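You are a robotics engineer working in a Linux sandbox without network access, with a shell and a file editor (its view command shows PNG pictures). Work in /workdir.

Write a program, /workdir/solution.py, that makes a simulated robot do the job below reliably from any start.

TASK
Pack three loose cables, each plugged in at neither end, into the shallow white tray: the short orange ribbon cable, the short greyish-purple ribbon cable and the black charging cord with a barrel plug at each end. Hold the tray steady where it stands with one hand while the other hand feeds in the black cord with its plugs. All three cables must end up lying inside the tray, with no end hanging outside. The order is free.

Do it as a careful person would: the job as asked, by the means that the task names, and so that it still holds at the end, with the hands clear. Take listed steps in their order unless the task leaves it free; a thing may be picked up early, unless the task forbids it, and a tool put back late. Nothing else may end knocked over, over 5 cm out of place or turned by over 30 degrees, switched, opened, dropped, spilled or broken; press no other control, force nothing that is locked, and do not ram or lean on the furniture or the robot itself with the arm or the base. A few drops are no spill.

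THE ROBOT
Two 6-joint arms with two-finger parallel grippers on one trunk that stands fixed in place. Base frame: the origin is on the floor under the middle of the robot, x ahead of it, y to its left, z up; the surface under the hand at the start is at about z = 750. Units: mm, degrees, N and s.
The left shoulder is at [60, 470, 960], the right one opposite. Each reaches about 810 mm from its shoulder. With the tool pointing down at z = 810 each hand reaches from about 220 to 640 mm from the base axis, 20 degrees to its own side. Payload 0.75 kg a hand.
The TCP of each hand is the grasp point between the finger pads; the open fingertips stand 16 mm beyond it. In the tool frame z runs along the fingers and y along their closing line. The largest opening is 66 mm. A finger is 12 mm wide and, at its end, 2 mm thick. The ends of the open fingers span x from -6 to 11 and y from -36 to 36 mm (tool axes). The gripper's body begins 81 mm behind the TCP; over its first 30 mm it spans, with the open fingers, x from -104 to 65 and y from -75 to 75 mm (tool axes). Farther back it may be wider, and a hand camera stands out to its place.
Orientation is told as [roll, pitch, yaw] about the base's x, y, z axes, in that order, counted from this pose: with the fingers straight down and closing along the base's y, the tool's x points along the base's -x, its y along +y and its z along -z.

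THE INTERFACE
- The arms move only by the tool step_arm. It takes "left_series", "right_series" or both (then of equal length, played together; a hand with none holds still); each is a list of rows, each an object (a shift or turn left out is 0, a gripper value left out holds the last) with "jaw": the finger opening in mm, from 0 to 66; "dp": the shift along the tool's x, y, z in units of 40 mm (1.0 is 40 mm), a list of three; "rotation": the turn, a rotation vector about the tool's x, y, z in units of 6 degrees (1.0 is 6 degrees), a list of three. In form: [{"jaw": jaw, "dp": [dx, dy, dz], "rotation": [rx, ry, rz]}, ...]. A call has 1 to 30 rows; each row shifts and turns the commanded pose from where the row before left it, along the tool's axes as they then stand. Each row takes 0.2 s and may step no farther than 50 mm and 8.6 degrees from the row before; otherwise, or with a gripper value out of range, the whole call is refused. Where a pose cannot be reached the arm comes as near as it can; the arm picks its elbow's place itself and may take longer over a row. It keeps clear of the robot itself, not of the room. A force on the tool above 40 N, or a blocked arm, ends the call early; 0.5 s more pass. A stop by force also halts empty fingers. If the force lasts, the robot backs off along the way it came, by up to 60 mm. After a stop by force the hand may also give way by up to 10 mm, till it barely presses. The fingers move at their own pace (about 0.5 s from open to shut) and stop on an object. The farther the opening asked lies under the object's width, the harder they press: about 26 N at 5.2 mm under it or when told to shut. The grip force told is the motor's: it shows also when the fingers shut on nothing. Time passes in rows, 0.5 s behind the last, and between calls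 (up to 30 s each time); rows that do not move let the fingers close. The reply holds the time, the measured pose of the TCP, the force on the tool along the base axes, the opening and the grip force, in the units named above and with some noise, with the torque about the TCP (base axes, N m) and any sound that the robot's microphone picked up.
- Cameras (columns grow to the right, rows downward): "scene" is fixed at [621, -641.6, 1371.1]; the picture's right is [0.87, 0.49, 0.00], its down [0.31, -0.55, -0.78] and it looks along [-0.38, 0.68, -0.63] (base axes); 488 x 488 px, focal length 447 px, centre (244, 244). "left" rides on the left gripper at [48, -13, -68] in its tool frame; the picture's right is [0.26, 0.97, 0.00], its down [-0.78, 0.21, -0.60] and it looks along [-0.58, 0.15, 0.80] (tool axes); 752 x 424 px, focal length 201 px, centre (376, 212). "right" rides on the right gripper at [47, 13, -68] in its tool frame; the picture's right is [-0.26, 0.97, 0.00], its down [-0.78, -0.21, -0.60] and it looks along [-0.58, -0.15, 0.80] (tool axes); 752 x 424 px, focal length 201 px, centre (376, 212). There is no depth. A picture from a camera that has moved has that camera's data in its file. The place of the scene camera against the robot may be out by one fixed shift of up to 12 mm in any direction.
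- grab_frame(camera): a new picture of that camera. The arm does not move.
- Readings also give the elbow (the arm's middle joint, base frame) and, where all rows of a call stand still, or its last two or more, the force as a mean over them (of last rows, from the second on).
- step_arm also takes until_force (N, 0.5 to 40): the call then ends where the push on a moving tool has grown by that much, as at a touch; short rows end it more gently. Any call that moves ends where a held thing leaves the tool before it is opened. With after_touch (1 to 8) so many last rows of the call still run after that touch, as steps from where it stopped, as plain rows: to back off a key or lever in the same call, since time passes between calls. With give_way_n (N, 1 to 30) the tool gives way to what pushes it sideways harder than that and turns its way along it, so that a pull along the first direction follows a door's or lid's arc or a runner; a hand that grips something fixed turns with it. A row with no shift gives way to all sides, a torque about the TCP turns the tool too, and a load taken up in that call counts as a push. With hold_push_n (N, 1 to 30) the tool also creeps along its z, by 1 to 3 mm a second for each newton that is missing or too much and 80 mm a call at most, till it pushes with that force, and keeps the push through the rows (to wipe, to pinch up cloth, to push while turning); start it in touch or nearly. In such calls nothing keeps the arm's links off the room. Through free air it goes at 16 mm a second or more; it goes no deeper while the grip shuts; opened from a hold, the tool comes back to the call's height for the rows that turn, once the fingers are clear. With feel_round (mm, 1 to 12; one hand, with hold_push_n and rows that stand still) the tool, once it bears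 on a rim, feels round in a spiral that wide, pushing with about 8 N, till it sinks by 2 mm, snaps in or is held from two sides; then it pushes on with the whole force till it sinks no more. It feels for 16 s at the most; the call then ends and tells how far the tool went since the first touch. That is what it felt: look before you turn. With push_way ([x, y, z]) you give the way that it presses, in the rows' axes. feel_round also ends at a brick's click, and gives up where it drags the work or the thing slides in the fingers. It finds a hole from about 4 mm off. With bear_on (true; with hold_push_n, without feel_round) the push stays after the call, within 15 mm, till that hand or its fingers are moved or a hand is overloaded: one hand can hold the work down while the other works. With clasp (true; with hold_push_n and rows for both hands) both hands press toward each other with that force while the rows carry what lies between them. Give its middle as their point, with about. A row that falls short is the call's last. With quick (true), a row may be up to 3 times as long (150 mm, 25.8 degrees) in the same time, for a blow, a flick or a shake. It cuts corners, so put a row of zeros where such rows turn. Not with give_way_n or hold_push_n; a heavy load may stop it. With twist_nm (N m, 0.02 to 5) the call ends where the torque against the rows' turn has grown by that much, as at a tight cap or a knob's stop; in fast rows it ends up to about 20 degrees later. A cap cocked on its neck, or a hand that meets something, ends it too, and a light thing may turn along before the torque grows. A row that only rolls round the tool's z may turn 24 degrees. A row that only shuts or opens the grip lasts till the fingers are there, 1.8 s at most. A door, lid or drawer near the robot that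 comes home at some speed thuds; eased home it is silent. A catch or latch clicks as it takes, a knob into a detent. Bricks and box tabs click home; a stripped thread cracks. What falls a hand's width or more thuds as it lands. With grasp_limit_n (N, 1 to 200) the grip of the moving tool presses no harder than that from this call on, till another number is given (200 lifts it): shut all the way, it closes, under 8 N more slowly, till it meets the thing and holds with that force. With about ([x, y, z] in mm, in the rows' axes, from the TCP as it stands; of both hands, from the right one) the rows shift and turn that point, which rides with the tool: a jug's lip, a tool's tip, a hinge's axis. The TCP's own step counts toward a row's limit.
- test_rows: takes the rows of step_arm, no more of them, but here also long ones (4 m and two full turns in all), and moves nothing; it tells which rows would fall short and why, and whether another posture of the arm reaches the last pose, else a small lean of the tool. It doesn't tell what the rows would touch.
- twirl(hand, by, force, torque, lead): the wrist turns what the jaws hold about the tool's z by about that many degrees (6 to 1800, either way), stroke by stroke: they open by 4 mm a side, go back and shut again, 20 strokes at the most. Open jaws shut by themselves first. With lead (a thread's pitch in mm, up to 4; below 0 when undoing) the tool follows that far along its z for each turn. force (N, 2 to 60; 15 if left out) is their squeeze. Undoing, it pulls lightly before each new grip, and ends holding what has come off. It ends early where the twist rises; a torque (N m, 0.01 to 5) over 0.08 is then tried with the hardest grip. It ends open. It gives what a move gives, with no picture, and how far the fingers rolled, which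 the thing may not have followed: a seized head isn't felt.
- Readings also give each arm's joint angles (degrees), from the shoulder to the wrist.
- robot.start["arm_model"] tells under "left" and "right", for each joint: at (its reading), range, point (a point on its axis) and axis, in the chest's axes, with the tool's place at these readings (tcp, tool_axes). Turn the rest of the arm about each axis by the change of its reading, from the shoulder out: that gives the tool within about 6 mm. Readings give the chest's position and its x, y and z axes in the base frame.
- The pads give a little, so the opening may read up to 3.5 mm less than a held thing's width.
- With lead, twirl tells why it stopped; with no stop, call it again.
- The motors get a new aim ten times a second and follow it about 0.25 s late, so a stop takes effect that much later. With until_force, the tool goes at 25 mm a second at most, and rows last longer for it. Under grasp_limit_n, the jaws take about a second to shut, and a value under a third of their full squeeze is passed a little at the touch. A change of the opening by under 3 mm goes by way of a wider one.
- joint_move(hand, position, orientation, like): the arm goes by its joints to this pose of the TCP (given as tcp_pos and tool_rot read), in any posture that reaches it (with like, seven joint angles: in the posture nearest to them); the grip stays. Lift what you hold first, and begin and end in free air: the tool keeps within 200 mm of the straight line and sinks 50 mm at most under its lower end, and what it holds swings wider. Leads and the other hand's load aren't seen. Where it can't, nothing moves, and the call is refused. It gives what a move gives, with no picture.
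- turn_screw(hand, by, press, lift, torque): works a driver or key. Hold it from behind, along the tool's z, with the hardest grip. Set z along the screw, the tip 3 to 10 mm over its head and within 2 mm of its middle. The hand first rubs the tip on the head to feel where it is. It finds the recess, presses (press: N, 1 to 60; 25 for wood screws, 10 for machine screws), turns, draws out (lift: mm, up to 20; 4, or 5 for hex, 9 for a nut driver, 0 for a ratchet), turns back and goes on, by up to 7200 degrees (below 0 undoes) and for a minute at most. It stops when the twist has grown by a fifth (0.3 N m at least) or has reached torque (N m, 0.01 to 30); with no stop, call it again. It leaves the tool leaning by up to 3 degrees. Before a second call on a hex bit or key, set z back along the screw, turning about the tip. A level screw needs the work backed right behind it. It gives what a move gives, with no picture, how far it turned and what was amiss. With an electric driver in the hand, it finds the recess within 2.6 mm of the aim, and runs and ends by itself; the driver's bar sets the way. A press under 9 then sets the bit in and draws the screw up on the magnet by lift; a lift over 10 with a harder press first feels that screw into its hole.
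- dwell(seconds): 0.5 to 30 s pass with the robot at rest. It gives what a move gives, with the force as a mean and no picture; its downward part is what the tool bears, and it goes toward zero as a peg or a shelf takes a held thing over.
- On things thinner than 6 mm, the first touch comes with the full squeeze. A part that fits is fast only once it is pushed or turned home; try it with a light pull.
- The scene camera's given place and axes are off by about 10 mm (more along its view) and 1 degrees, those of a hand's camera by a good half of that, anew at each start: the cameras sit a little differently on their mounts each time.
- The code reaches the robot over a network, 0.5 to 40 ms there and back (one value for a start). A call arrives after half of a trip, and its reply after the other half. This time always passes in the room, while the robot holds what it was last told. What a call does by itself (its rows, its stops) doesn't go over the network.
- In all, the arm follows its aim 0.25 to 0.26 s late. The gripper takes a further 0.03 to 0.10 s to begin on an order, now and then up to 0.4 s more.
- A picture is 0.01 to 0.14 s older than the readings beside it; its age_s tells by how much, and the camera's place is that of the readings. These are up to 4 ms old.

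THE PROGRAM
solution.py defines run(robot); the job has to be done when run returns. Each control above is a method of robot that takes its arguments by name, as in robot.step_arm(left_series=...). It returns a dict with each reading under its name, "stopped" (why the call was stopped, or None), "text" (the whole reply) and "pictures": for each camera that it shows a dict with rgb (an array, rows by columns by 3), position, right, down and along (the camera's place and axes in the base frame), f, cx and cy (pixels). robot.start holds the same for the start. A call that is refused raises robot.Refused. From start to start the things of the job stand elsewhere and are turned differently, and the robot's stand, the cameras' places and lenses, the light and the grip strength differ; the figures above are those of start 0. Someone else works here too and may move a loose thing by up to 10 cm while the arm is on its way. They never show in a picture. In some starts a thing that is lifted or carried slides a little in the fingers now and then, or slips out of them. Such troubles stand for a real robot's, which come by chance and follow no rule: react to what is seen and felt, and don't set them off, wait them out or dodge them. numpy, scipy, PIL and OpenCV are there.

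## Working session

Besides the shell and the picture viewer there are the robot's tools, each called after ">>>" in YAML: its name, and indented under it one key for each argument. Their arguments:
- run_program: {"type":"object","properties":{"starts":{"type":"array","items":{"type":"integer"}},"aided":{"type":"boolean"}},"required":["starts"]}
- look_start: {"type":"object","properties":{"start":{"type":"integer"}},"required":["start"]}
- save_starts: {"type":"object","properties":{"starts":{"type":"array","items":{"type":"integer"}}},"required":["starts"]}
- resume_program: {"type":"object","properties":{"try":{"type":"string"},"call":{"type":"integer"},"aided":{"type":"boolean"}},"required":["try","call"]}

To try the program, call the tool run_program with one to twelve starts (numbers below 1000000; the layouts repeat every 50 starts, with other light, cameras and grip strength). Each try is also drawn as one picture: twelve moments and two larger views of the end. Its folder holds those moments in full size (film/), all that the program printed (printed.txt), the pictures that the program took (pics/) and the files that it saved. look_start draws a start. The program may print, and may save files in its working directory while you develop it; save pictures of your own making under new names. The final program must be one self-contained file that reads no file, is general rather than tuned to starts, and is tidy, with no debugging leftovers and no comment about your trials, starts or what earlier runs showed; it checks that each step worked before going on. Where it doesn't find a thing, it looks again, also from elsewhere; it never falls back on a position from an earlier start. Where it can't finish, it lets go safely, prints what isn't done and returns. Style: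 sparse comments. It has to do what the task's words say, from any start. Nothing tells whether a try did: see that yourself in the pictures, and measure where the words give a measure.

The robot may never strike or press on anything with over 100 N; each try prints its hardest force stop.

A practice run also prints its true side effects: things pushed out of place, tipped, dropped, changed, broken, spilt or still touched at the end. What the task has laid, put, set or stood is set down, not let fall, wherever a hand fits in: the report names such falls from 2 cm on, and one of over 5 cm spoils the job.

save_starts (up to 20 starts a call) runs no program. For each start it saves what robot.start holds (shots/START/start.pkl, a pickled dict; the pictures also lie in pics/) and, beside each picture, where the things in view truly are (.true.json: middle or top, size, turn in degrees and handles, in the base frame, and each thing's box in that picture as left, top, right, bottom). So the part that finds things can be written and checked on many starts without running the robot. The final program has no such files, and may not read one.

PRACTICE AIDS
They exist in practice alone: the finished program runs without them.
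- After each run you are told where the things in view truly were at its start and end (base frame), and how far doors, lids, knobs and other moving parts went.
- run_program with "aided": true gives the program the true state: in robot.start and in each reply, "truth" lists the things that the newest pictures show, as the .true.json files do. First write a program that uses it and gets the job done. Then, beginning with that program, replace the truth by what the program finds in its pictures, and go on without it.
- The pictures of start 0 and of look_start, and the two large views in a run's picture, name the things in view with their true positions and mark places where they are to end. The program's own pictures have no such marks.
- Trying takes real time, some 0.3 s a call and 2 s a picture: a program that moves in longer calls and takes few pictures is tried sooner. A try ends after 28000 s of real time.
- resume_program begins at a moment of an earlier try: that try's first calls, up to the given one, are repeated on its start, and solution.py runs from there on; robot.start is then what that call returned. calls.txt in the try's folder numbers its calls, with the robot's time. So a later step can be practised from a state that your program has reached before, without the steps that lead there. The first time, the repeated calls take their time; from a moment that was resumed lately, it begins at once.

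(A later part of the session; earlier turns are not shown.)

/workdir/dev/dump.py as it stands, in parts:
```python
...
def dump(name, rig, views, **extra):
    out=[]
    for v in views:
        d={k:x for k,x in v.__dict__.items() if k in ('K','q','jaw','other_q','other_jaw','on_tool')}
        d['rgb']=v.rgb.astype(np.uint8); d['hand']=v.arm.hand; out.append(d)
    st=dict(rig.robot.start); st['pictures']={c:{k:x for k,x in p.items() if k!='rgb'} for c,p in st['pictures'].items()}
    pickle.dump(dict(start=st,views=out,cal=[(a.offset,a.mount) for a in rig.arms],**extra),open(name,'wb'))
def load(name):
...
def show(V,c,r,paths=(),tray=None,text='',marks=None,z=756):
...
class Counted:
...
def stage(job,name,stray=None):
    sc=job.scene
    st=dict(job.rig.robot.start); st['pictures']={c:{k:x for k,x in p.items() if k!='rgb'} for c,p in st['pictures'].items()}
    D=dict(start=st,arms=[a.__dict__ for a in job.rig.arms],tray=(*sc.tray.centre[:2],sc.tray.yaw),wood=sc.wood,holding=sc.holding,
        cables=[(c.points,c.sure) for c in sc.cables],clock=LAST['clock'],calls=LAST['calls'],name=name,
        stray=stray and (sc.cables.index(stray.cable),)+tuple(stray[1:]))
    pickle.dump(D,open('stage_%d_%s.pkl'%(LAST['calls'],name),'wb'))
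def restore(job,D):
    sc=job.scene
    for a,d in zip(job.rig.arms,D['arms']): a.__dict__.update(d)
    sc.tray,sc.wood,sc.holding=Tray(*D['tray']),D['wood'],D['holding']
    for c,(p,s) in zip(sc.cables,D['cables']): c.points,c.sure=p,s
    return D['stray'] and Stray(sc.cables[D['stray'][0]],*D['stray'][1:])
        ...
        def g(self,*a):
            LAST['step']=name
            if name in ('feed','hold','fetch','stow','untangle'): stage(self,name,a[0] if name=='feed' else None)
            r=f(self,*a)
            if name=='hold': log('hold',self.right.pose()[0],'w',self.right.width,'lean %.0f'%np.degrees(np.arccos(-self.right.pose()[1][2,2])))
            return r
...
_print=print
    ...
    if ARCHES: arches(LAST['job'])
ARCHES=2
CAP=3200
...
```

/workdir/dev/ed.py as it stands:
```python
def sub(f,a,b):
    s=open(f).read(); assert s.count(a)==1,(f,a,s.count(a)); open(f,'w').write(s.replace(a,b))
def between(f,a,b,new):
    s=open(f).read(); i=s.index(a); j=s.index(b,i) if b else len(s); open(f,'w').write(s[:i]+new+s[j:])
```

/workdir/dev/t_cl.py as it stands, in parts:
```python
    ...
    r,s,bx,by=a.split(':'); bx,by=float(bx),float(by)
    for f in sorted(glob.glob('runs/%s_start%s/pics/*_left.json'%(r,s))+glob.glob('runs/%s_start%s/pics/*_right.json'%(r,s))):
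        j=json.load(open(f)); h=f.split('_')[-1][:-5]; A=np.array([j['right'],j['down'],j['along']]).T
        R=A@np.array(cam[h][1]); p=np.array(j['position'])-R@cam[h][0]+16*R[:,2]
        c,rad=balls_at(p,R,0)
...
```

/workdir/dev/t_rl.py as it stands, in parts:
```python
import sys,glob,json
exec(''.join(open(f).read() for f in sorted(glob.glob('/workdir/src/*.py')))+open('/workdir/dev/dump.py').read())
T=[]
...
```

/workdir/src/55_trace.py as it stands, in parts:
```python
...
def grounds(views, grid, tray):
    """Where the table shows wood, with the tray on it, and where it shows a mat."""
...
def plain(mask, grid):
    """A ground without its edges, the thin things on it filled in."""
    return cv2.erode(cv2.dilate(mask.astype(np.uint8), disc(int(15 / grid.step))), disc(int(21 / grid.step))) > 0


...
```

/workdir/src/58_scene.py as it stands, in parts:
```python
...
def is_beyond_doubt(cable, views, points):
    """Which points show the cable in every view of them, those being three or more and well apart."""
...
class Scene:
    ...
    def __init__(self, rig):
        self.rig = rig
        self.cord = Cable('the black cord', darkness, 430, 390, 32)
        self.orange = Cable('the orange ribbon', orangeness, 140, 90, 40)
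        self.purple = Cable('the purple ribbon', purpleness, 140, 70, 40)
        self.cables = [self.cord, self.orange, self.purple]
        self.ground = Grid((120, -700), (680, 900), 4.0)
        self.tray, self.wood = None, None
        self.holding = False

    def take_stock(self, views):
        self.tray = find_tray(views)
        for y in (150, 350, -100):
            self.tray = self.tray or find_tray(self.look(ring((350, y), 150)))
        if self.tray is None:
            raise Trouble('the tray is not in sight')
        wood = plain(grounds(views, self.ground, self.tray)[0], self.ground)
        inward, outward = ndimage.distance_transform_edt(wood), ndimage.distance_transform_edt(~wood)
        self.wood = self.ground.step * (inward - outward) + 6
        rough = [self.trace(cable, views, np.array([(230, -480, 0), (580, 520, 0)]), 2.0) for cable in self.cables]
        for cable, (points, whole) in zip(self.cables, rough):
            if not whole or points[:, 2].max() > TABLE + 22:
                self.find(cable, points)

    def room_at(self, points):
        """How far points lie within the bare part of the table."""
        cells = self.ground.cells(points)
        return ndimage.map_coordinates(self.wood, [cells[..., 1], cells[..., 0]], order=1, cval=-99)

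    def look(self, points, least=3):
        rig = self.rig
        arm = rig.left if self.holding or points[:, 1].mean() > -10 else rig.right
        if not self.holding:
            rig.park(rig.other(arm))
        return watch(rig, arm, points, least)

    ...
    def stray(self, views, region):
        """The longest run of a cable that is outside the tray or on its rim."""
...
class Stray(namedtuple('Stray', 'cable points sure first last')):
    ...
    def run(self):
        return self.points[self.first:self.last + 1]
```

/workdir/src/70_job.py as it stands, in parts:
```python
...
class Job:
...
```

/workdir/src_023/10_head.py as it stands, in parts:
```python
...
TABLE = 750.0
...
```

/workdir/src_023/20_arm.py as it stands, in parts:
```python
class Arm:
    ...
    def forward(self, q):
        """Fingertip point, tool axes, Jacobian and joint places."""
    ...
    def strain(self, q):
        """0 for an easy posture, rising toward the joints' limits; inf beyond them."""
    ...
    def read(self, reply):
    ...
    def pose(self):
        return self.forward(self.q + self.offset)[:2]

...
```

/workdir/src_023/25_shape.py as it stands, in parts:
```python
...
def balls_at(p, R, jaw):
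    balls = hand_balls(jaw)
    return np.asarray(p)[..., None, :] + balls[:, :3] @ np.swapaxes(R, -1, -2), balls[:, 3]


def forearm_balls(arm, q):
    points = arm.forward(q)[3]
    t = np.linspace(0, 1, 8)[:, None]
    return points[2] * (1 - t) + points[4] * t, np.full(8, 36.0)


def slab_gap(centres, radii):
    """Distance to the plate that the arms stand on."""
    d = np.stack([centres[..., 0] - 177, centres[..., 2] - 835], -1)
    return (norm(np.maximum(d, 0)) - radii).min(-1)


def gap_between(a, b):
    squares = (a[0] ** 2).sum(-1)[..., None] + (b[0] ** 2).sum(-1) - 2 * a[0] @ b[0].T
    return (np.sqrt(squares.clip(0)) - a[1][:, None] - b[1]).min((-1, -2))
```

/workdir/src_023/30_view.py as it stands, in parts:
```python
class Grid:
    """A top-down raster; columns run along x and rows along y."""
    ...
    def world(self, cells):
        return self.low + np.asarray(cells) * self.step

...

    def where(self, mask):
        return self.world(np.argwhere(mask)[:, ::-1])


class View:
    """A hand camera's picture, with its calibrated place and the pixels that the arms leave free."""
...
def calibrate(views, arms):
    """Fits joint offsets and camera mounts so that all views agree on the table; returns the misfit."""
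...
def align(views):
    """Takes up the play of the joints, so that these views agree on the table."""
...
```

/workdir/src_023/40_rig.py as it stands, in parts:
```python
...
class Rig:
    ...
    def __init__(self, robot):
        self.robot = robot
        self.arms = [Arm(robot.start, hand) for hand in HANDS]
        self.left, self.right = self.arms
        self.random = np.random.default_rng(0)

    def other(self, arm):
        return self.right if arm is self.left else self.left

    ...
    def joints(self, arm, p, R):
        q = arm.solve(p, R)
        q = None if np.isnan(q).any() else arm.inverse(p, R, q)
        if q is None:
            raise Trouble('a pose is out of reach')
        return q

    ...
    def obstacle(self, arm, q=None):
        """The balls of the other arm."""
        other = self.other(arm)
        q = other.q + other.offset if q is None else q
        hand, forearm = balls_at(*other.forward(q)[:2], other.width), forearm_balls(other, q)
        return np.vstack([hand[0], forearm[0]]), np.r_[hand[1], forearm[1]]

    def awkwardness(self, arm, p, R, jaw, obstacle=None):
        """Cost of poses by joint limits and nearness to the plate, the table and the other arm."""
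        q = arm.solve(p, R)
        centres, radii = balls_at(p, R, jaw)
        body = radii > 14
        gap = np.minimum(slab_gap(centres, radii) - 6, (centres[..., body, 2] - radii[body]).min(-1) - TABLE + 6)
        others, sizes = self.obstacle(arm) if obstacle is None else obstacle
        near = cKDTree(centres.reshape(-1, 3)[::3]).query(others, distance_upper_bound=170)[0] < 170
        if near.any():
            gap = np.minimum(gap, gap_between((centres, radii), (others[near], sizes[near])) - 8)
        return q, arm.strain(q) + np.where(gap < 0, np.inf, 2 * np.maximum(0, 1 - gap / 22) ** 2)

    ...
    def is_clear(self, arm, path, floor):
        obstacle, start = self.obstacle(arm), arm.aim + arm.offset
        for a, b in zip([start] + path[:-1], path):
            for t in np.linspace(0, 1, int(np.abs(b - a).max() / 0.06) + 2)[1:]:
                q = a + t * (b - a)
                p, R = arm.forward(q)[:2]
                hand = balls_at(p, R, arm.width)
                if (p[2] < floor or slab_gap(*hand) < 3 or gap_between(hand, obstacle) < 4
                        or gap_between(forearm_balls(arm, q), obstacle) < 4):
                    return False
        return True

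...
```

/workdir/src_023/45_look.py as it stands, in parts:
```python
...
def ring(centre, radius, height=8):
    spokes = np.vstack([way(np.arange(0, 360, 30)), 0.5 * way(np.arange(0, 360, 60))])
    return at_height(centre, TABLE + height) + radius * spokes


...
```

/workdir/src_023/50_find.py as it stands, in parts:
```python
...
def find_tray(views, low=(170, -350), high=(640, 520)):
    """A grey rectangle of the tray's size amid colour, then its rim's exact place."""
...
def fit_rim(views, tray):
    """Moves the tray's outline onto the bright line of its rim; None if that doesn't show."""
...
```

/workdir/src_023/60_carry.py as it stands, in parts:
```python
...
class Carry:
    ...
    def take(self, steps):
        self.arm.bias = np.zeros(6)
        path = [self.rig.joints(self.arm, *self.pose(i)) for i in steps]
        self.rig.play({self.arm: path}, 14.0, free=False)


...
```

```bash
cd /workdir; cat > /tmp/e.py <<'E'
exec(open('dev/ed.py').read())
sub('src/25_shape.py','''    def where(self, mask):
        return self.world(np.argwhere(mask)[:, ::-1])
''','''
class Ground:
    """Where the table is bare; elsewhere things may stand on it."""

    def __init__(self):
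        self.grid = Grid((120, -700), (680, 900), 4.0)
        self.room = np.full(self.grid.size[::-1], 99.0)

    def note(self, bare):
        self.room = self.grid.step * (ndimage.distance_transform_edt(bare) - ndimage.distance_transform_edt(~bare)) + 6

    def room_at(self, points):
        """How far points lie within the bare part."""
        cells = self.grid.cells(points)
        return ndimage.map_coordinates(self.room, [cells[..., 1], cells[..., 0]], order=1, cval=-99)

    def intrusion(self, centres, radii):
        """How far balls dip into the space that things off the bare part may take."""
        relief = np.clip(1.6 * (-self.room_at(centres) - 12), 0, 80)
        return np.where(relief > 0, TABLE + relief - centres[..., 2] + radii, 0).max(-1).clip(0)
''')
sub('src/40_rig.py','''        self.random = np''','''        self.ground = Ground()
        self.random = np''')
sub('src/40_rig.py','''the plate, the table and the other arm."""''','''the plate, the table, its clutter and the other arm."""''')
sub('src/40_rig.py','''        return q, arm.strain(q) + np.where(gap < 0, np.inf, 2 * np.maximum(0, 1 - gap / 22) ** 2)''','''        clutter = ((self.ground.intrusion(centres, radii) / 4) ** 2).clip(max=25)
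        return q, arm.strain(q) + clutter + np.where(gap < 0, np.inf, 2 * np.maximum(0, 1 - gap / 22) ** 2)''')
sub('src/40_rig.py','''        obstacle, start = self.obstacle(arm), arm.aim + arm.offset
''','''        obstacle, start = self.obstacle(arm), arm.aim + arm.offset
        dip = max(self.ground.intrusion(*balls_at(*arm.forward(q)[:2], arm.width)) for q in (start, path[-1])) + 4
''')
sub('src/40_rig.py','''                if (p[2] < floor or slab_gap(*hand) < 3 or gap_between(hand, obstacle) < 4
                        or gap_between(forearm_balls(arm, q), obstacle) < 4):''','''                if (p[2] < floor or slab_gap(*hand) < 3 or self.ground.intrusion(*hand) > dip
                        or min(gap_between(part, obstacle) for part in (hand, forearm_balls(arm, q))) < 4):''')
sub('src/58_scene.py','''        self.ground = Grid((120, -700), (680, 900), 4.0)
        self.tray, self.wood = None, None
        self.holding = False
''','''        self.room_at = rig.ground.room_at
        self.tray, self.holding = None, False
''')
sub('src/58_scene.py','''        wood = plain(grounds(views, self.ground, self.tray)[0], self.ground)
        inward, outward = ndimage.distance_transform_edt(wood), ndimage.distance_transform_edt(~wood)
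        self.wood = self.ground.step * (inward - outward) + 6
''','''        ground = self.rig.ground
        ground.note(plain(grounds(views, ground.grid, self.tray)[0], ground.grid))
''')
between('src/58_scene.py','    def room_at','    def look','')
sub('dev/dump.py','wood=sc.wood,','wood=job.rig.ground.room,')
sub('dev/dump.py','sc.tray,sc.wood,sc.holding=','sc.tray,job.rig.ground.room,sc.holding=')
sub('dev/dump.py','ARCHES=2','ARCHES=0')
E
grep -n "\.where(" src/*.py | grep -v "np.where"; python3 /tmp/e.py; cat > dev/rb.py <<'E'
import sys,glob,json
exec(''.join(open(f).read() for f in sorted(glob.glob('/workdir/src/*.py')))+open('/workdir/dev/dump.py').read())
class Replay:
    def __init__(s,run,n):
        s.dir='/workdir/runs/%s_start%s/pics/'%(run,n)
        class R: start=pickle.load(open('/workdir/shots/%s/start.pkl'%n,'rb'))
        s.job=Job(R); s.rig=s.job.rig; s.sc=s.job.scene
        s.files=[(int(os.path.basename(f).split('_')[0]),f.split('_')[-1][:-5],f) for f in sorted(glob.glob(s.dir+'*_left.json')+glob.glob(s.dir+'*_right.json'))]
        s.files=[f for f in s.files if f[0]>0]
        V=s.views(1,s.files[15][0],False); _print('cal',calibrate(V,s.rig.arms)); s.V0=V
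        s.sc.tray=find_tray(V); g=s.rig.ground; g.note(plain(grounds(V,g.grid,s.sc.tray)[0],g.grid))
    def put(s,h,f):
        arm=s.rig.left if h=='left' else s.rig.right; j=json.load(open(f))
        A=Rotation.from_matrix(np.array([j['right'],j['down'],j['along']]).T).as_matrix(); R=A@arm.camera[1].T; p=np.array(j['position'])-R@arm.camera[0]
        arm.q=s.rig.joints(arm,p,R); arm.aim=arm.q.copy(); arm.width=0.5; return arm,j
    def views(s,a,b,al=True):
        V=[]
        for n,h,f in s.files:
            if n>b: break
            arm,j=s.put(h,f)
            if n>=a:
                j['rgb']=cv2.imread(f[:-4]+'png')[...,::-1]; V.append(View(j,arm,s.rig.other(arm)))
        if al: align(V); s.sc.tray=fit_rim(V,s.sc.tray) or s.sc.tray
        return V
E
cat > /tmp/t.py <<'E'
exec(open('/workdir/dev/rb.py').read())
r=Replay('023',34); sc=r.sc; os.chdir('v/t'); [os.remove(f) for f in glob.glob('*')]
for a,b,h in ((250,272,276),(289,309,313),(343,356,366),(376,395,398),(411,431,0),(438,458,468)):
    V=r.views(a,b); region=np.vstack([ring(sc.tray.centre,130),ring((450,230),120)])
    s=sc.stray(V,region); _print(a,s.cable.name,s.first,s.last,len(s.points),s.run[::3].round().tolist(),''.join('%d'%min(9,10*x) for x in s.sure[s.first:s.last+1]),''.join('%d'%x for x in is_beyond_doubt(s.cable,V,s.run)))
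    if h: r.views(h,h,False); p,R=r.rig.left.pose(); _print('  hover',p.round(),'->',(p+R[:,2]*(p[2]-760)/-R[2,2]).round(),np.degrees(np.arccos(-R[2,2])).round())
    show(V,(420,210),110,[s.points],sc.tray,str(a))
E
python3 /tmp/t.py;  python3 dev/sheet.py 'v/t/m*.png' v/s.png 3 1.3
```

```text
cal 0.7049677952800044Traceback (most recent call last):
  File "/tmp/e.py", line 2, in <module>
    sub('src/25_shape.py','''    def where(self, mask):
    ~~~^^^^^^^^^^^^^^^^^^^^^^^^^^^^^^^^^^^^^^^^^^^^^^^^
            return self.world(np.argwhere(mask)[:, ::-1])
            ^^^^^^^^^^^^^^^^^^^^^^^^^^^^^^^^^^^^^^^^^^^^^
    ...<19 lines>...
            return np.where(relief > 0, TABLE + relief - centres[..., 2] + radii, 0).max(-1).clip(0)
            ^^^^^^^^^^^^^^^^^^^^^^^^^^^^^^^^^^^^^^^^^^^^^^^^^^^^^^^^^^^^^^^^^^^^^^^^^^^^^^^^^^^^^^^^
    ''')
    ^^^^
  File "<string>", line 2, in sub
AssertionError: ('src/25_shape.py', '    def where(self, mask):\n        return self.world(np.argwhere(mask)[:, ::-1])\n', 0)
Traceback (most recent call last):
  File "/tmp/t.py", line 2, in <module>
    r=Replay('023',34); sc=r.sc; os.chdir('v/t'); [os.remove(f) for f in glob.glob('*')]
  File "<string>", line 11, in __init__
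AttributeError: 'Rig' object has no attribute 'ground'
```

View /workdir/v/s.png

```text
read_image /workdir/v/s.png failed: ret.returncode=1, ret.stderr=b'convert: the picture is 1560x5200 pixels; each side may be at most 4096\n'
```

```bash
cd /workdir; ls; ls src dev; wc -l src/*.py; cat /tmp/e.py; cat /tmp/t.py
```

```text
cal
dev
pics
runs
shots
solution.py
src
src_018
src_020
src_021
src_023
start0
v
dev:
a2.py
a3.py
a4.py
a5.py
base.py
draw.py
dump.py
e1.py
e10.py
e2.py
e3.py
e4.py
e5.py
e6.py
e7.py
e8.py
e9.py
ed.py
fin.py
kin.py
lg.sh
mk.sh
rb.py
seq.py
sheet.py
t_ag.py
t_al.py
t_al2.py
t_c.py
t_cal.py
t_cl.py
t_cmp.py
t_cv.py
t_det.py
t_dg.py
t_ev.py
t_f.py
t_full.py
t_gh.py
t_hi.py
t_hold.py
t_look.py
t_mos.py
t_out.py
t_plan.py
t_raw.py
t_rl.py
t_rw.py
t_sh.py
t_st.py
t_survey.py
t_tm.py
t_tr.py
t_tray.py
t_v.py
t_vw.py
t_way.py

src:
10_head.py
20_arm.py
25_shape.py
30_view.py
40_rig.py
45_look.py
50_find.py
55_trace.py
58_scene.py
60_carry.py
65_hold.py
70_job.py
90_run.py
   80 src/10_head.py
  136 src/20_arm.py
   56 src/25_shape.py
  212 src/30_view.py
  261 src/40_rig.py
   94 src/45_look.py
  108 src/50_find.py
  164 src/55_trace.py
  210 src/58_scene.py
   61 src/60_carry.py
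   51 src/65_hold.py
  497 src/70_job.py
   13 src/90_run.py
 1943 total
exec(open('dev/ed.py').read())
sub('src/25_shape.py','''    def where(self, mask):
        return self.world(np.argwhere(mask)[:, ::-1])
''','''
class Ground:
    """Where the table is bare; elsewhere things may stand on it."""

    def __init__(self):
        self.grid = Grid((120, -700), (680, 900), 4.0)
        self.room = np.full(self.grid.size[::-1], 99.0)

    def note(self, bare):
        self.room = self.grid.step * (ndimage.distance_transform_edt(bare) - ndimage.distance_transform_edt(~bare)) + 6

    def room_at(self, points):
        """How far points lie within the bare part."""
        cells = self.grid.cells(points)
        return ndimage.map_coordinates(self.room, [cells[..., 1], cells[..., 0]], order=1, cval=-99)

    def intrusion(self, centres, radii):
        """How far balls dip into the space that things off the bare part may take."""
        relief = np.clip(1.6 * (-self.room_at(centres) - 12), 0, 80)
        return np.where(relief > 0, TABLE + relief - centres[..., 2] + radii, 0).max(-1).clip(0)
''')
sub('src/40_rig.py','''        self.random = np''','''        self.ground = Ground()
        self.random = np''')
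sub('src/40_rig.py','''the plate, the table and the other arm."""''','''the plate, the table, its clutter and the other arm."""''')
sub('src/40_rig.py','''        return q, arm.strain(q) + np.where(gap < 0, np.inf, 2 * np.maximum(0, 1 - gap / 22) ** 2)''','''        clutter = ((self.ground.intrusion(centres, radii) / 4) ** 2).clip(max=25)
        return q, arm.strain(q) + clutter + np.where(gap < 0, np.inf, 2 * np.maximum(0, 1 - gap / 22) ** 2)''')
sub('src/40_rig.py','''        obstacle, start = self.obstacle(arm), arm.aim + arm.offset
''','''        obstacle, start = self.obstacle(arm), arm.aim + arm.offset
        dip = max(self.ground.intrusion(*balls_at(*arm.forward(q)[:2], arm.width)) for q in (start, path[-1])) + 4
''')
sub('src/40_rig.py','''                if (p[2] < floor or slab_gap(*hand) < 3 or gap_between(hand, obstacle) < 4
                        or gap_between(forearm_balls(arm, q), obstacle) < 4):''','''                if (p[2] < floor or slab_gap(*hand) < 3 or self.ground.intrusion(*hand) > dip
                        or min(gap_between(part, obstacle) for part in (hand, forearm_balls(arm, q))) < 4):''')
sub('src/58_scene.py','''        self.ground = Grid((120, -700), (680, 900), 4.0)
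        self.tray, self.wood = None, None
        self.holding = False
''','''        self.room_at = rig.ground.room_at
        self.tray, self.holding = None, False
''')
sub('src/58_scene.py','''        wood = plain(grounds(views, self.ground, self.tray)[0], self.ground)
        inward, outward = ndimage.distance_transform_edt(wood), ndimage.distance_transform_edt(~wood)
        self.wood = self.ground.step * (inward - outward) + 6
''','''        ground = self.rig.ground
        ground.note(plain(grounds(views, ground.grid, self.tray)[0], ground.grid))
''')
between('src/58_scene.py','    def room_at','    def look','')
sub('dev/dump.py','wood=sc.wood,','wood=job.rig.ground.room,')
sub('dev/dump.py','sc.tray,sc.wood,sc.holding=','sc.tray,job.rig.ground.room,sc.holding=')
sub('dev/dump.py','ARCHES=2','ARCHES=0')
exec(open('/workdir/dev/rb.py').read())
r=Replay('023',34); sc=r.sc; os.chdir('v/t'); [os.remove(f) for f in glob.glob('*')]
for a,b,h in ((250,272,276),(289,309,313),(343,356,366),(376,395,398),(411,431,0),(438,458,468)):
    V=r.views(a,b); region=np.vstack([ring(sc.tray.centre,130),ring((450,230),120)])
    s=sc.stray(V,region); _print(a,s.cable.name,s.first,s.last,len(s.points),s.run[::3].round().tolist(),''.join('%d'%min(9,10*x) for x in s.sure[s.first:s.last+1]),''.join('%d'%x for x in is_beyond_doubt(s.cable,V,s.run)))
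    if h: r.views(h,h,False); p,R=r.rig.left.pose(); _print('  hover',p.round(),'->',(p+R[:,2]*(p[2]-760)/-R[2,2]).round(),np.degrees(np.arccos(-R[2,2])).round())
    show(V,(420,210),110,[s.points],sc.tray,str(a))
```

```bash
cd /workdir; cat src/10_head.py src/20_arm.py src/25_shape.py src/30_view.py
```

```text
"""Packs two ribbon cables and a charging cord into a tray.

All lengths are mm in the base frame. A pose is (point, axes) of a hand's fingertips.
"""
from collections import namedtuple
from contextlib import suppress
from itertools import product

import cv2
import numpy as np
from scipy import ndimage
from scipy.optimize import least_squares
from scipy.spatial import cKDTree
from scipy.spatial.transform import Rotation

TABLE = 750.0
TIP = 16.0
JAW = 17.0
HANDS = ('left', 'right')
JOINTS = [0, 1, 3, 4, 5, 6]
DOWN = np.diag([-1.0, 1.0, -1.0])
UP = np.array([0.0, 0.0, 1.0])
STILL = {'dp': [0, 0, 0]}


class Trouble(Exception):
    """A step could not be done."""


class Stuck(Trouble):
    """A ribbon hangs on the fingers."""


def turn(v):
    return Rotation.from_rotvec(v).as_matrix()


def turn_of(R):
    return Rotation.from_matrix(R).as_rotvec()


def rpy(roll, pitch, yaw):
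    return Rotation.from_euler('xyz', [roll, pitch, yaw], degrees=True).as_matrix() @ DOWN


def norm(v):
    return np.linalg.norm(v, axis=-1)


def unit(v):
    v = np.asarray(v, float)
    return v / (norm(v)[..., None] + 1e-9)


def wrap(degrees):
    return (degrees + 180.0) % 360.0 - 180.0


def heading(v):
    return np.degrees(np.arctan2(v[..., 1], v[..., 0]))


def way(degrees):
    a = np.radians(degrees)
    return np.stack([np.cos(a), np.sin(a), 0 * a], -1)


def at_height(p, z):
    return np.array([p[0], p[1], z], float)


def run_length(points):
    return np.r_[0.0, np.cumsum(norm(np.diff(points, axis=0)))]


def resample(points, step):
    s = run_length(points)
    t = np.linspace(0, s[-1], max(2, int(round(s[-1] / step)) + 1))
    return np.stack([np.interp(t, s, c) for c in np.asarray(points).T], -1)


class Arm:
    """Kinematics of one arm, with its calibrated joint offsets and friction."""

    def __init__(self, start, hand):
        model = start['arm_model'][hand]
        chest = np.array(start['chest position'])
        self.hand = hand
        self.side = 1.0 if hand == 'left' else -1.0
        self.zero = np.radians(np.array(model['at'])[JOINTS])
        self.limits = np.radians(np.array(model['range'])[JOINTS])
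        self.points = np.array(model['point'])[JOINTS] + chest
        self.axes = unit(np.array(model['axis'])[JOINTS])
        self.axes0 = Rotation.from_matrix(np.array(model['tool_axes']).T).as_matrix()
        self.tip0 = np.array(model['tcp']) + chest + TIP * self.axes0[:, 2]
        self.shoulder = self.points[1]
        self.upper = norm(self.points[2] - self.points[1])
        self.fore = norm(self.points[4] - self.points[2])
        self.tool = norm(self.tip0 - self.points[4])
        self.cross = np.array([np.cross(a, np.eye(3)).T for a in self.axes])
        self.cross2 = self.cross @ self.cross
        self.offset = np.zeros(6)
        self.mount = np.zeros(6)
        self.lag = np.radians([[-0.2, -0.9, -0.4, -0.2, -0.35, -0.25], [0.2, 0.55, 0.6, 0.2, 0.25, 0.25]])
        self.run = np.zeros(6)
        self.read(start)
        self.resync()
        self.camera = self.camera_place(start['pictures'][hand])

    def forward(self, q):
        """Fingertip point, tool axes, Jacobian and joint places."""
        a = (q - self.zero)[:, None, None]
        turns = np.eye(3) + np.sin(a) * self.cross + (1 - np.cos(a)) * self.cross2
        R, t, axes, points = np.eye(3), np.zeros(3), [], []
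        for Q, axis, c in zip(turns, self.axes, self.points):
            axes.append(R @ axis)
            points.append(R @ c + t)
            t, R = t + R @ (c - Q @ c), R @ Q
        p, axes, points = R @ self.tip0 + t, np.array(axes), np.array(points)
        return p, R @ self.axes0, np.vstack([np.cross(axes, p - points).T, axes.T]), points

    def inverse(self, p, R, q):
        for _ in range(40):
            now, axes, J, _ = self.forward(q)
            error = np.r_[(p - now) / 300, turn_of(R @ axes.T)]
            if norm(error) < 1e-5:
                return q
            J = np.vstack([J[:3] / 300, J[3:]])
            step = np.linalg.solve(J.T @ J + 1e-5 * np.eye(6), J.T @ error)
            q = q + step * min(1.0, 0.4 / np.abs(step).max())
        return None

    def solve(self, p, R):
        """Elbow-up, wrist-down joint angles for many poses at once; NaN where out of reach."""
        p, R = np.broadcast_arrays(np.asarray(p, float)[..., None], R)
        d = p[..., 0] - self.tool * R[..., 2] - self.shoulder
        azimuth = np.arctan2(d[..., 1], d[..., 0])
        reach, bend = norm(d), np.arctan2(60, 300)
        with np.errstate(invalid='ignore'):
            inner = np.arccos((self.upper ** 2 + reach ** 2 - self.fore ** 2) / (2 * self.upper * reach))
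            elbow = np.arccos((reach ** 2 - self.upper ** 2 - self.fore ** 2) / (2 * self.upper * self.fore))
        lean = np.arctan2(norm(d[..., :2]), d[..., 2]) - inner
        out = way(np.degrees(azimuth))
        across = np.cross(UP, out)
        fore = np.sin(lean + elbow)[..., None] * out + np.cos(lean + elbow)[..., None] * UP
        under = np.cross(across, fore)
        z = R[..., 2]
        roll = np.arctan2(-(z * across).sum(-1), (z * under).sum(-1))
        hinge = np.cos(roll)[..., None] * across + np.sin(roll)[..., None] * under
        spin = np.arctan2((hinge * R[..., 0]).sum(-1), (hinge * R[..., 1]).sum(-1))
        pitch = np.arccos(np.clip((z * fore).sum(-1), -1, 1))
        s = -self.side
        return np.stack([s * azimuth, lean - bend, elbow + bend, -s * roll, pitch, s * spin], -1)

    def strain(self, q):
        """0 for an easy posture, rising toward the joints' limits; inf beyond them."""
        q = np.degrees(q)
        margins = np.stack([0.65 * (q[..., 2] - 36), 165 - q[..., 2], 1.3 * (69 - q[..., 1]), 122 - q[..., 4],
                            q[..., 4] - 8, 2 * (130 - np.abs(q[..., 3])), 2 * (171 - np.abs(q[..., 5]))], -1)
        margins = np.nan_to_num(margins, nan=-1.0)
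        cost = np.maximum(0, 1 - margins / 22) ** 2 + 3 * np.maximum(0, 1 - margins / 9) ** 2
        return np.where(margins.min(-1) < 0, np.inf, cost.sum(-1))

    def read(self, reply):
        h = self.hand
        R = rpy(*reply[h + '_tool_rot'])
        rough = np.radians(np.array(reply[h + '_joint angles'])[JOINTS])
        self.told = (np.array(reply[h + '_tcp_pos'], float), R)
        fine = self.inverse(self.told[0] + TIP * R[:, 2], R, rough)
        self.q = rough if fine is None or np.abs(fine - rough).max() > 0.02 else fine
        self.force = np.array(reply[h + '_force'])
        self.width = reply[h + '_gripper_width']
        self.grip = reply[h + '_grip_force']

    def camera_place(self, picture):
        axes = Rotation.from_matrix(np.array([picture[k] for k in ('right', 'down', 'along')]).T).as_matrix()
        p, R = self.forward(self.q)[:2]
        return R.T @ (np.array(picture['position']) - p), R.T @ axes

    def resync(self):
        self.command = self.told
        self.aim = self.q.copy()
        self.push, self.bias = np.zeros((2, 6))

    def pose(self):
        return self.forward(self.q + self.offset)[:2]

    def goal(self):
        return self.forward(self.aim + self.offset)[:2]

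    def lags(self, q):
        """How far each joint trails when it runs down and up; the shoulder trails more the farther out it works."""
        out = self.upper * np.sin(q[1] + 0.2) + self.fore * np.sin(q[1] + q[2])
        return self.lag - np.outer([0.028, 0.01], np.eye(6)[1]) * np.clip((out - 200) / 370, 0, 1.1) ** 2

    def learn_lag(self):
        """Learns from a move through free air. The robot shortens rows that near itself, and the command with them."""
        if norm(self.pose()[0] - self.goal()[0]) > 13:
            self.rows_to(self.q, self.push)
            return
        error = self.aim + self.push + self.bias - self.q - self.lags(self.aim)
        for j in np.flatnonzero(np.abs(self.run) > 0.015):
            up = int(self.run[j] > 0)
            self.lag[up, j] = np.clip(self.lag[up, j] + 0.35 * error[up, j], *((-0.03, 0.0), (0.0, 0.02))[up])

    def rows_to(self, aim, push):
        """The rows that take the commanded pose to these joint readings, led by push."""
        self.aim, self.push = aim, push
        p, R = self.forward(aim + push + self.bias)[:2]
        p = p - TIP * R[:, 2]
        (p0, R0), self.command = self.command, (p, R)
        spin = turn_of(R0.T @ R)
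        n = int(max(norm(p - p0) / 46, np.degrees(norm(spin)) / 8.2)) + 1
        return [{'dp': ((R0 @ turn(spin * i / n)).T @ (p - p0) / (40 * n)).tolist(),
                 'rotation': (np.degrees(spin) / (6 * n)).tolist()} for i in range(n)]


def box(x, y, z):
    return np.array([[a, b, c] for a in x for b in y for c in z], float)


def hand_solids(jaw, bulge=24):
    """Convex parts of a gripper as corner points, from the fingertips in tool axes."""
    solids = [box((-32, 32), (-77, 77), (-115, -87)), box((-33, 33), (-33, 33), (-235, -110)),
              box((-113, -30), (-30, 30), (-157, -100)), box((25, 66), (-24, 24), (-106, -78))]
    for s in (-1, 1):
        y = s * jaw / 2
        solids.append(np.vstack([box((-3, 8), (y, y + s * 3), (0,)), box((-17, 19), (y, y + s * 17), (-38,)),
                                 box((-25, 26), (y, y + s * bulge), (-57, -90))]))
    return solids


def finger_edges(jaw):
    """Points on the outer edges of both fingers."""
    return np.vstack([box((-3 - 0.37 * d, 8 + 0.29 * d), np.array([-1, 1]) * (jaw / 2 + 3 + 0.37 * d), (-d,))
                      for d in range(0, 41, 5)])


def hand_balls(jaw):
    """Balls (x, y, z, radius) that cover a gripper, in the same axes."""
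    balls = [(0, y, -101, 27) for y in (-58, -30, 0, 30, 58)]
    balls += [(0, 0, z, 38) for z in (-135, -175, -215)]
    balls += [(x, y, z, 27) for x, z in ((-88, -124), (-55, -134)) for y in (-8, 8)]
    balls += [(50, y, -92, 16) for y in (-10, 10)]
    for s in (-1, 1):
        y = s * jaw / 2
        balls += [(2, y + s * 2, -7, 7), (2, y + s * 5, -20, 13), (1, y + s * 9, -37, 20)]
        balls += [(x, y + s * 12, -64, 20) for x in (-10, 12)]
    return np.array(balls, float)


def balls_at(p, R, jaw):
    balls = hand_balls(jaw)
    return np.asarray(p)[..., None, :] + balls[:, :3] @ np.swapaxes(R, -1, -2), balls[:, 3]


def forearm_balls(arm, q):
    points = arm.forward(q)[3]
    t = np.linspace(0, 1, 8)[:, None]
    return points[2] * (1 - t) + points[4] * t, np.full(8, 36.0)


def slab_gap(centres, radii):
    """Distance to the plate that the arms stand on."""
    d = np.stack([centres[..., 0] - 177, centres[..., 2] - 835], -1)
    return (norm(np.maximum(d, 0)) - radii).min(-1)


def gap_between(a, b):
    squares = (a[0] ** 2).sum(-1)[..., None] + (b[0] ** 2).sum(-1) - 2 * a[0] @ b[0].T
    return (np.sqrt(squares.clip(0)) - a[1][:, None] - b[1]).min((-1, -2))


class Grid:
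    """A top-down raster; columns run along x and rows along y."""

    def __init__(self, low, high, step):
        self.low, self.step = np.array(low[:2], float), step
        self.size = tuple(int(n) for n in np.ceil((np.array(high[:2]) - self.low) / step))

    def world(self, cells):
        return self.low + np.asarray(cells) * self.step

    def cells(self, points):
        return (np.asarray(points)[..., :2] - self.low) / self.step

    def points(self, z):
        rows, columns = np.mgrid[:self.size[1], :self.size[0]]
        return np.dstack([self.world(np.dstack([columns, rows])), np.full(rows.shape, z)])

    def where(self, mask):
        return self.world(np.argwhere(mask)[:, ::-1])


class View:
    """A hand camera's picture, with its calibrated place and the pixels that the arms leave free."""

    def __init__(self, picture, arm, other):
        self.rgb = np.asarray(picture['rgb'], np.float32)
        f = picture['f']
        self.K = np.array([[f, 0, picture['cx'] - 0.5], [0, f, picture['cy'] - 0.5], [0, 0, 1]])
        self.arm, self.other = arm, other
        self.q, self.jaw, self.other_q, self.other_jaw = arm.q, arm.width, other.q, other.width
        self.on_tool = arm.camera_place(picture)
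        self.place(arm.offset, arm.mount)
        self.mask_arms()

    def place(self, offset, mount):
        p, R = self.arm.forward(self.q + offset)[:2]
        self.tool = (p, R)
        self.eye = p + R @ (self.on_tool[0] + mount[:3])
        self.axes = R @ turn(mount[3:]) @ self.on_tool[1]

    def mask_arms(self):
        p, R = self.tool
        solids = [p + s @ R.T for s in hand_solids(self.jaw, 30)[-2:]]
        p, R, _, joints = self.other.forward(self.other_q + self.other.offset)
        solids += [p + s @ R.T for s in hand_solids(self.other_jaw)]
        cube = box(*[(-34, 34)] * 3)
        solids += [np.vstack([joints[i] + cube, joints[j] + cube]) for i, j in ((1, 2), (2, 4))]
        solids.append(box((-100, 178), (-700, 700), (768, 835)))
        hidden = np.zeros(self.rgb.shape[:2], np.uint8)
        for solid in solids:
            c = (solid - self.eye) @ self.axes
            front, back = c[c[:, 2] > 4], c[c[:, 2] <= 4]
            if len(front) == 0:
                continue
            cuts = [a + (b - a) * (a[2] - 4) / (a[2] - b[2]) for a in front for b in back]
            c = np.vstack([front] + cuts) @ self.K.T
            cv2.fillConvexPoly(hidden, cv2.convexHull((c[:, :2] / c[:, 2:]).astype(np.int32)), 1)
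        self.free = cv2.dilate(hidden, disc(4)) == 0
        self.on_tray = self.by_tray = np.zeros_like(self.free)

    def outline(self, tray):
        """Marks the pixels that show the tray, and those that show it or the shadow at its foot."""
        self.on_tray = self.silhouette(np.vstack([tray.sides(-2, z) for z in (TABLE + 1, tray.RIM)]))
        self.by_tray = self.on_tray | self.silhouette(tray.sides(7, TABLE))

    def silhouette(self, points):
        pixels, inside = self.project(points), np.zeros(self.free.shape, np.uint8)
        if (pixels != -99).all():
            cv2.fillConvexPoly(inside, cv2.convexHull(pixels.astype(np.int32)), 1)
        return (inside > 0) & self.free

    def project(self, points):
        c = (points - self.eye) @ self.axes @ self.K.T
        return np.where(c[..., 2:] > 10, c[..., :2] / np.maximum(c[..., 2:], 10), -99.0)

    def hit(self, pixels, z):
        rays = np.c_[pixels, np.ones(len(pixels))] @ np.linalg.inv(self.K).T @ self.axes.T
        return self.eye + rays * (z - self.eye[2]) / rays[:, 2:]

    def nearness(self):
        """For each pixel, one over the table's distance along the camera's axis."""
        rows, columns = np.indices(self.rgb.shape[:2], np.float32)
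        a, b, c = self.axes[2] @ np.linalg.inv(self.K) / (TABLE - self.eye[2])
        return (a * columns + b * rows + c).astype(np.float32)

    def sample(self, image, points):
        """The image's values at these points, NaN where they aren't seen."""
        uv = self.project(points)
        return ndimage.map_coordinates(image, [uv[..., 1], uv[..., 0]], order=1, cval=np.nan)

    def flatten(self, image, grid, z, outside=np.nan):
        plane = np.c_[np.eye(3)[:, :2] * grid.step, at_height(grid.low, z) - self.eye]
        H = self.K @ self.axes.T @ plane
        flat = cv2.warpPerspective(image, H, grid.size, flags=cv2.INTER_LINEAR | cv2.WARP_INVERSE_MAP,
                                   borderValue=(outside,) * 3)
        depth = H[2, 0] * np.arange(grid.size[0]) + H[2, 1] * np.arange(grid.size[1])[:, None] + H[2, 2]
        flat[depth < 10] = outside
        return flat

    def masked(self, image):
        return np.where(self.free, image, np.nan).astype(np.float32)


def disc(radius):
    return cv2.getStructuringElement(cv2.MORPH_ELLIPSE, (2 * radius + 1, 2 * radius + 1))


def blur(image, mask, sigma):
    mask = mask.astype(np.float32)
    return (cv2.GaussianBlur(np.nan_to_num(image) * mask, (0, 0), sigma)
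            / (cv2.GaussianBlur(mask, (0, 0), sigma) + 1e-4))


def grain_features(view):
    """Upright SIFT features of the table top: places, pixels and descriptors."""
    grid = Grid((170, view.eye[1] - 380), (680, view.eye[1] + 380), 1.0)
    top = view.rgb.max(2)
    coloured = ((top - view.rgb.min(2) > 0.2 * top) & (top > 45)).astype(np.uint8)
    grey = np.where(cv2.erode(coloured, disc(2)) > 0, np.log(view.rgb.mean(2) + 5), np.nan)
    grey = view.flatten(view.masked(grey), grid, TABLE)
    seen = np.isfinite(grey) & (norm(grid.points(TABLE) - view.eye) < 460)
    detail = blur(grey, seen, 1.2) - blur(grey, seen, 8)
    detail = detail / np.sqrt(blur(detail ** 2, seen, 14) + 0.004 ** 2) * seen
    image = np.clip(128 + 40 * detail, 0, 255).astype(np.uint8)
    sift = cv2.SIFT_create(nfeatures=2500, contrastThreshold=0.02)
    keys = {k.pt: k for k in sift.detect(image, cv2.erode(seen.astype(np.uint8), disc(5)))}
    if len(keys) < 20:
        return None
    for key in keys.values():
        key.angle = 0
    keys, descriptors = sift.compute(image, list(keys.values()))
    places = grid.world([k.pt for k in keys])
    pixels = view.project(np.c_[places, np.full(len(places), TABLE)])
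    return places.astype(np.float32), pixels, unit(descriptors).astype(np.float32)


def match_features(a, b):
    if a is None or b is None:
        return None
    likeness = a[2] @ b[2].T
    for k in (0, 1):
        likeness[np.abs(a[0][:, None, k] - b[0][None, :, k]) > 80] = 0
    rows = np.arange(len(likeness))
    best = likeness.argmax(1)
    first = likeness[rows, best].copy()
    likeness[rows, best] = 0
    rows = rows[1 - first < 0.55 * (1 - likeness.max(1))]
    if len(rows) < 14:
        return None
    mapping, agree = cv2.findHomography(a[0][rows], b[0][best[rows]], cv2.RANSAC, 2.0)
    if mapping is None or agree.sum() < 14:
        return None
    rows = rows[agree[:, 0] > 0]
    rows = rows[np.linspace(0, len(rows) - 1, min(len(rows), 60)).astype(int)]
    return a[1][rows], b[1][best[rows]]


def matches(views):
    for view in views:
        if not hasattr(view, 'features'):
            view.features = grain_features(view)
    pairs = [(a, b, match_features(a.features, b.features)) for i, a in enumerate(views) for b in views[:i]]
    return [pair for pair in pairs if pair[2] is not None]


def adjust(pairs, place, spread, rounds):
    """Finds the values for place under which matched features meet on the table; returns the misfit."""
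    def misfit(x):
        place(x * spread)
        errors = []
        for a, b, (u, v) in pairs:
            p, q = a.hit(u, TABLE), b.hit(v, TABLE)
            errors.append((p - q)[:, :2] * (500 / (norm(p - a.eye) + norm(q - b.eye)))[:, None])
        return np.vstack(errors).ravel()

    x, units = np.zeros(len(spread)), np.eye(len(spread))
    for _ in range(rounds):
        r = misfit(x)
        J = np.array([(misfit(x + 1e-3 * e) - r) / 1e-3 for e in units]).T
        w = 0.1 / (1 + (r / max(0.7, 2 * np.median(np.abs(r)))) ** 2)
        x = x - np.linalg.solve(J.T @ (J * w[:, None]) + units, J.T @ (r * w) + x)
    return np.median(norm(misfit(x).reshape(-1, 2)))


def calibrate(views, arms):
    """Fits joint offsets and camera mounts so that all views agree on the table; returns the misfit."""
    def place(x):
        for arm, (offset, mount) in zip(arms, x.reshape(2, 2, 6)):
            arm.offset, arm.mount = offset, mount
        for view in views:
            view.place(view.arm.offset, view.arm.mount)

    pairs = matches(views)
    if any(sum(arm in (a.arm, b.arm) for a, b, _ in pairs) < 12 for arm in arms):
        return np.inf
    spread = np.r_[np.radians([0.8, 0.4, 0.4, 3, 1.5, 2.5]), 5, 5, 5, np.radians([0.5] * 3)]
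    error = adjust(pairs, place, np.tile(spread, 2), 8)
    for view in views:
        view.mask_arms()
    return error


def align(views):
    """Takes up the play of the joints, so that these views agree on the table."""
    def place(x):
        for view, play in zip(views, x.reshape(-1, 6)):
            view.place(view.arm.offset + play, view.arm.mount)

    pairs = matches(views)
    if pairs:
        adjust(pairs, place, np.tile(np.radians([0.1, 0.15, 0.15, 0.3, 0.3, 0.3]), len(views)), 4)
```

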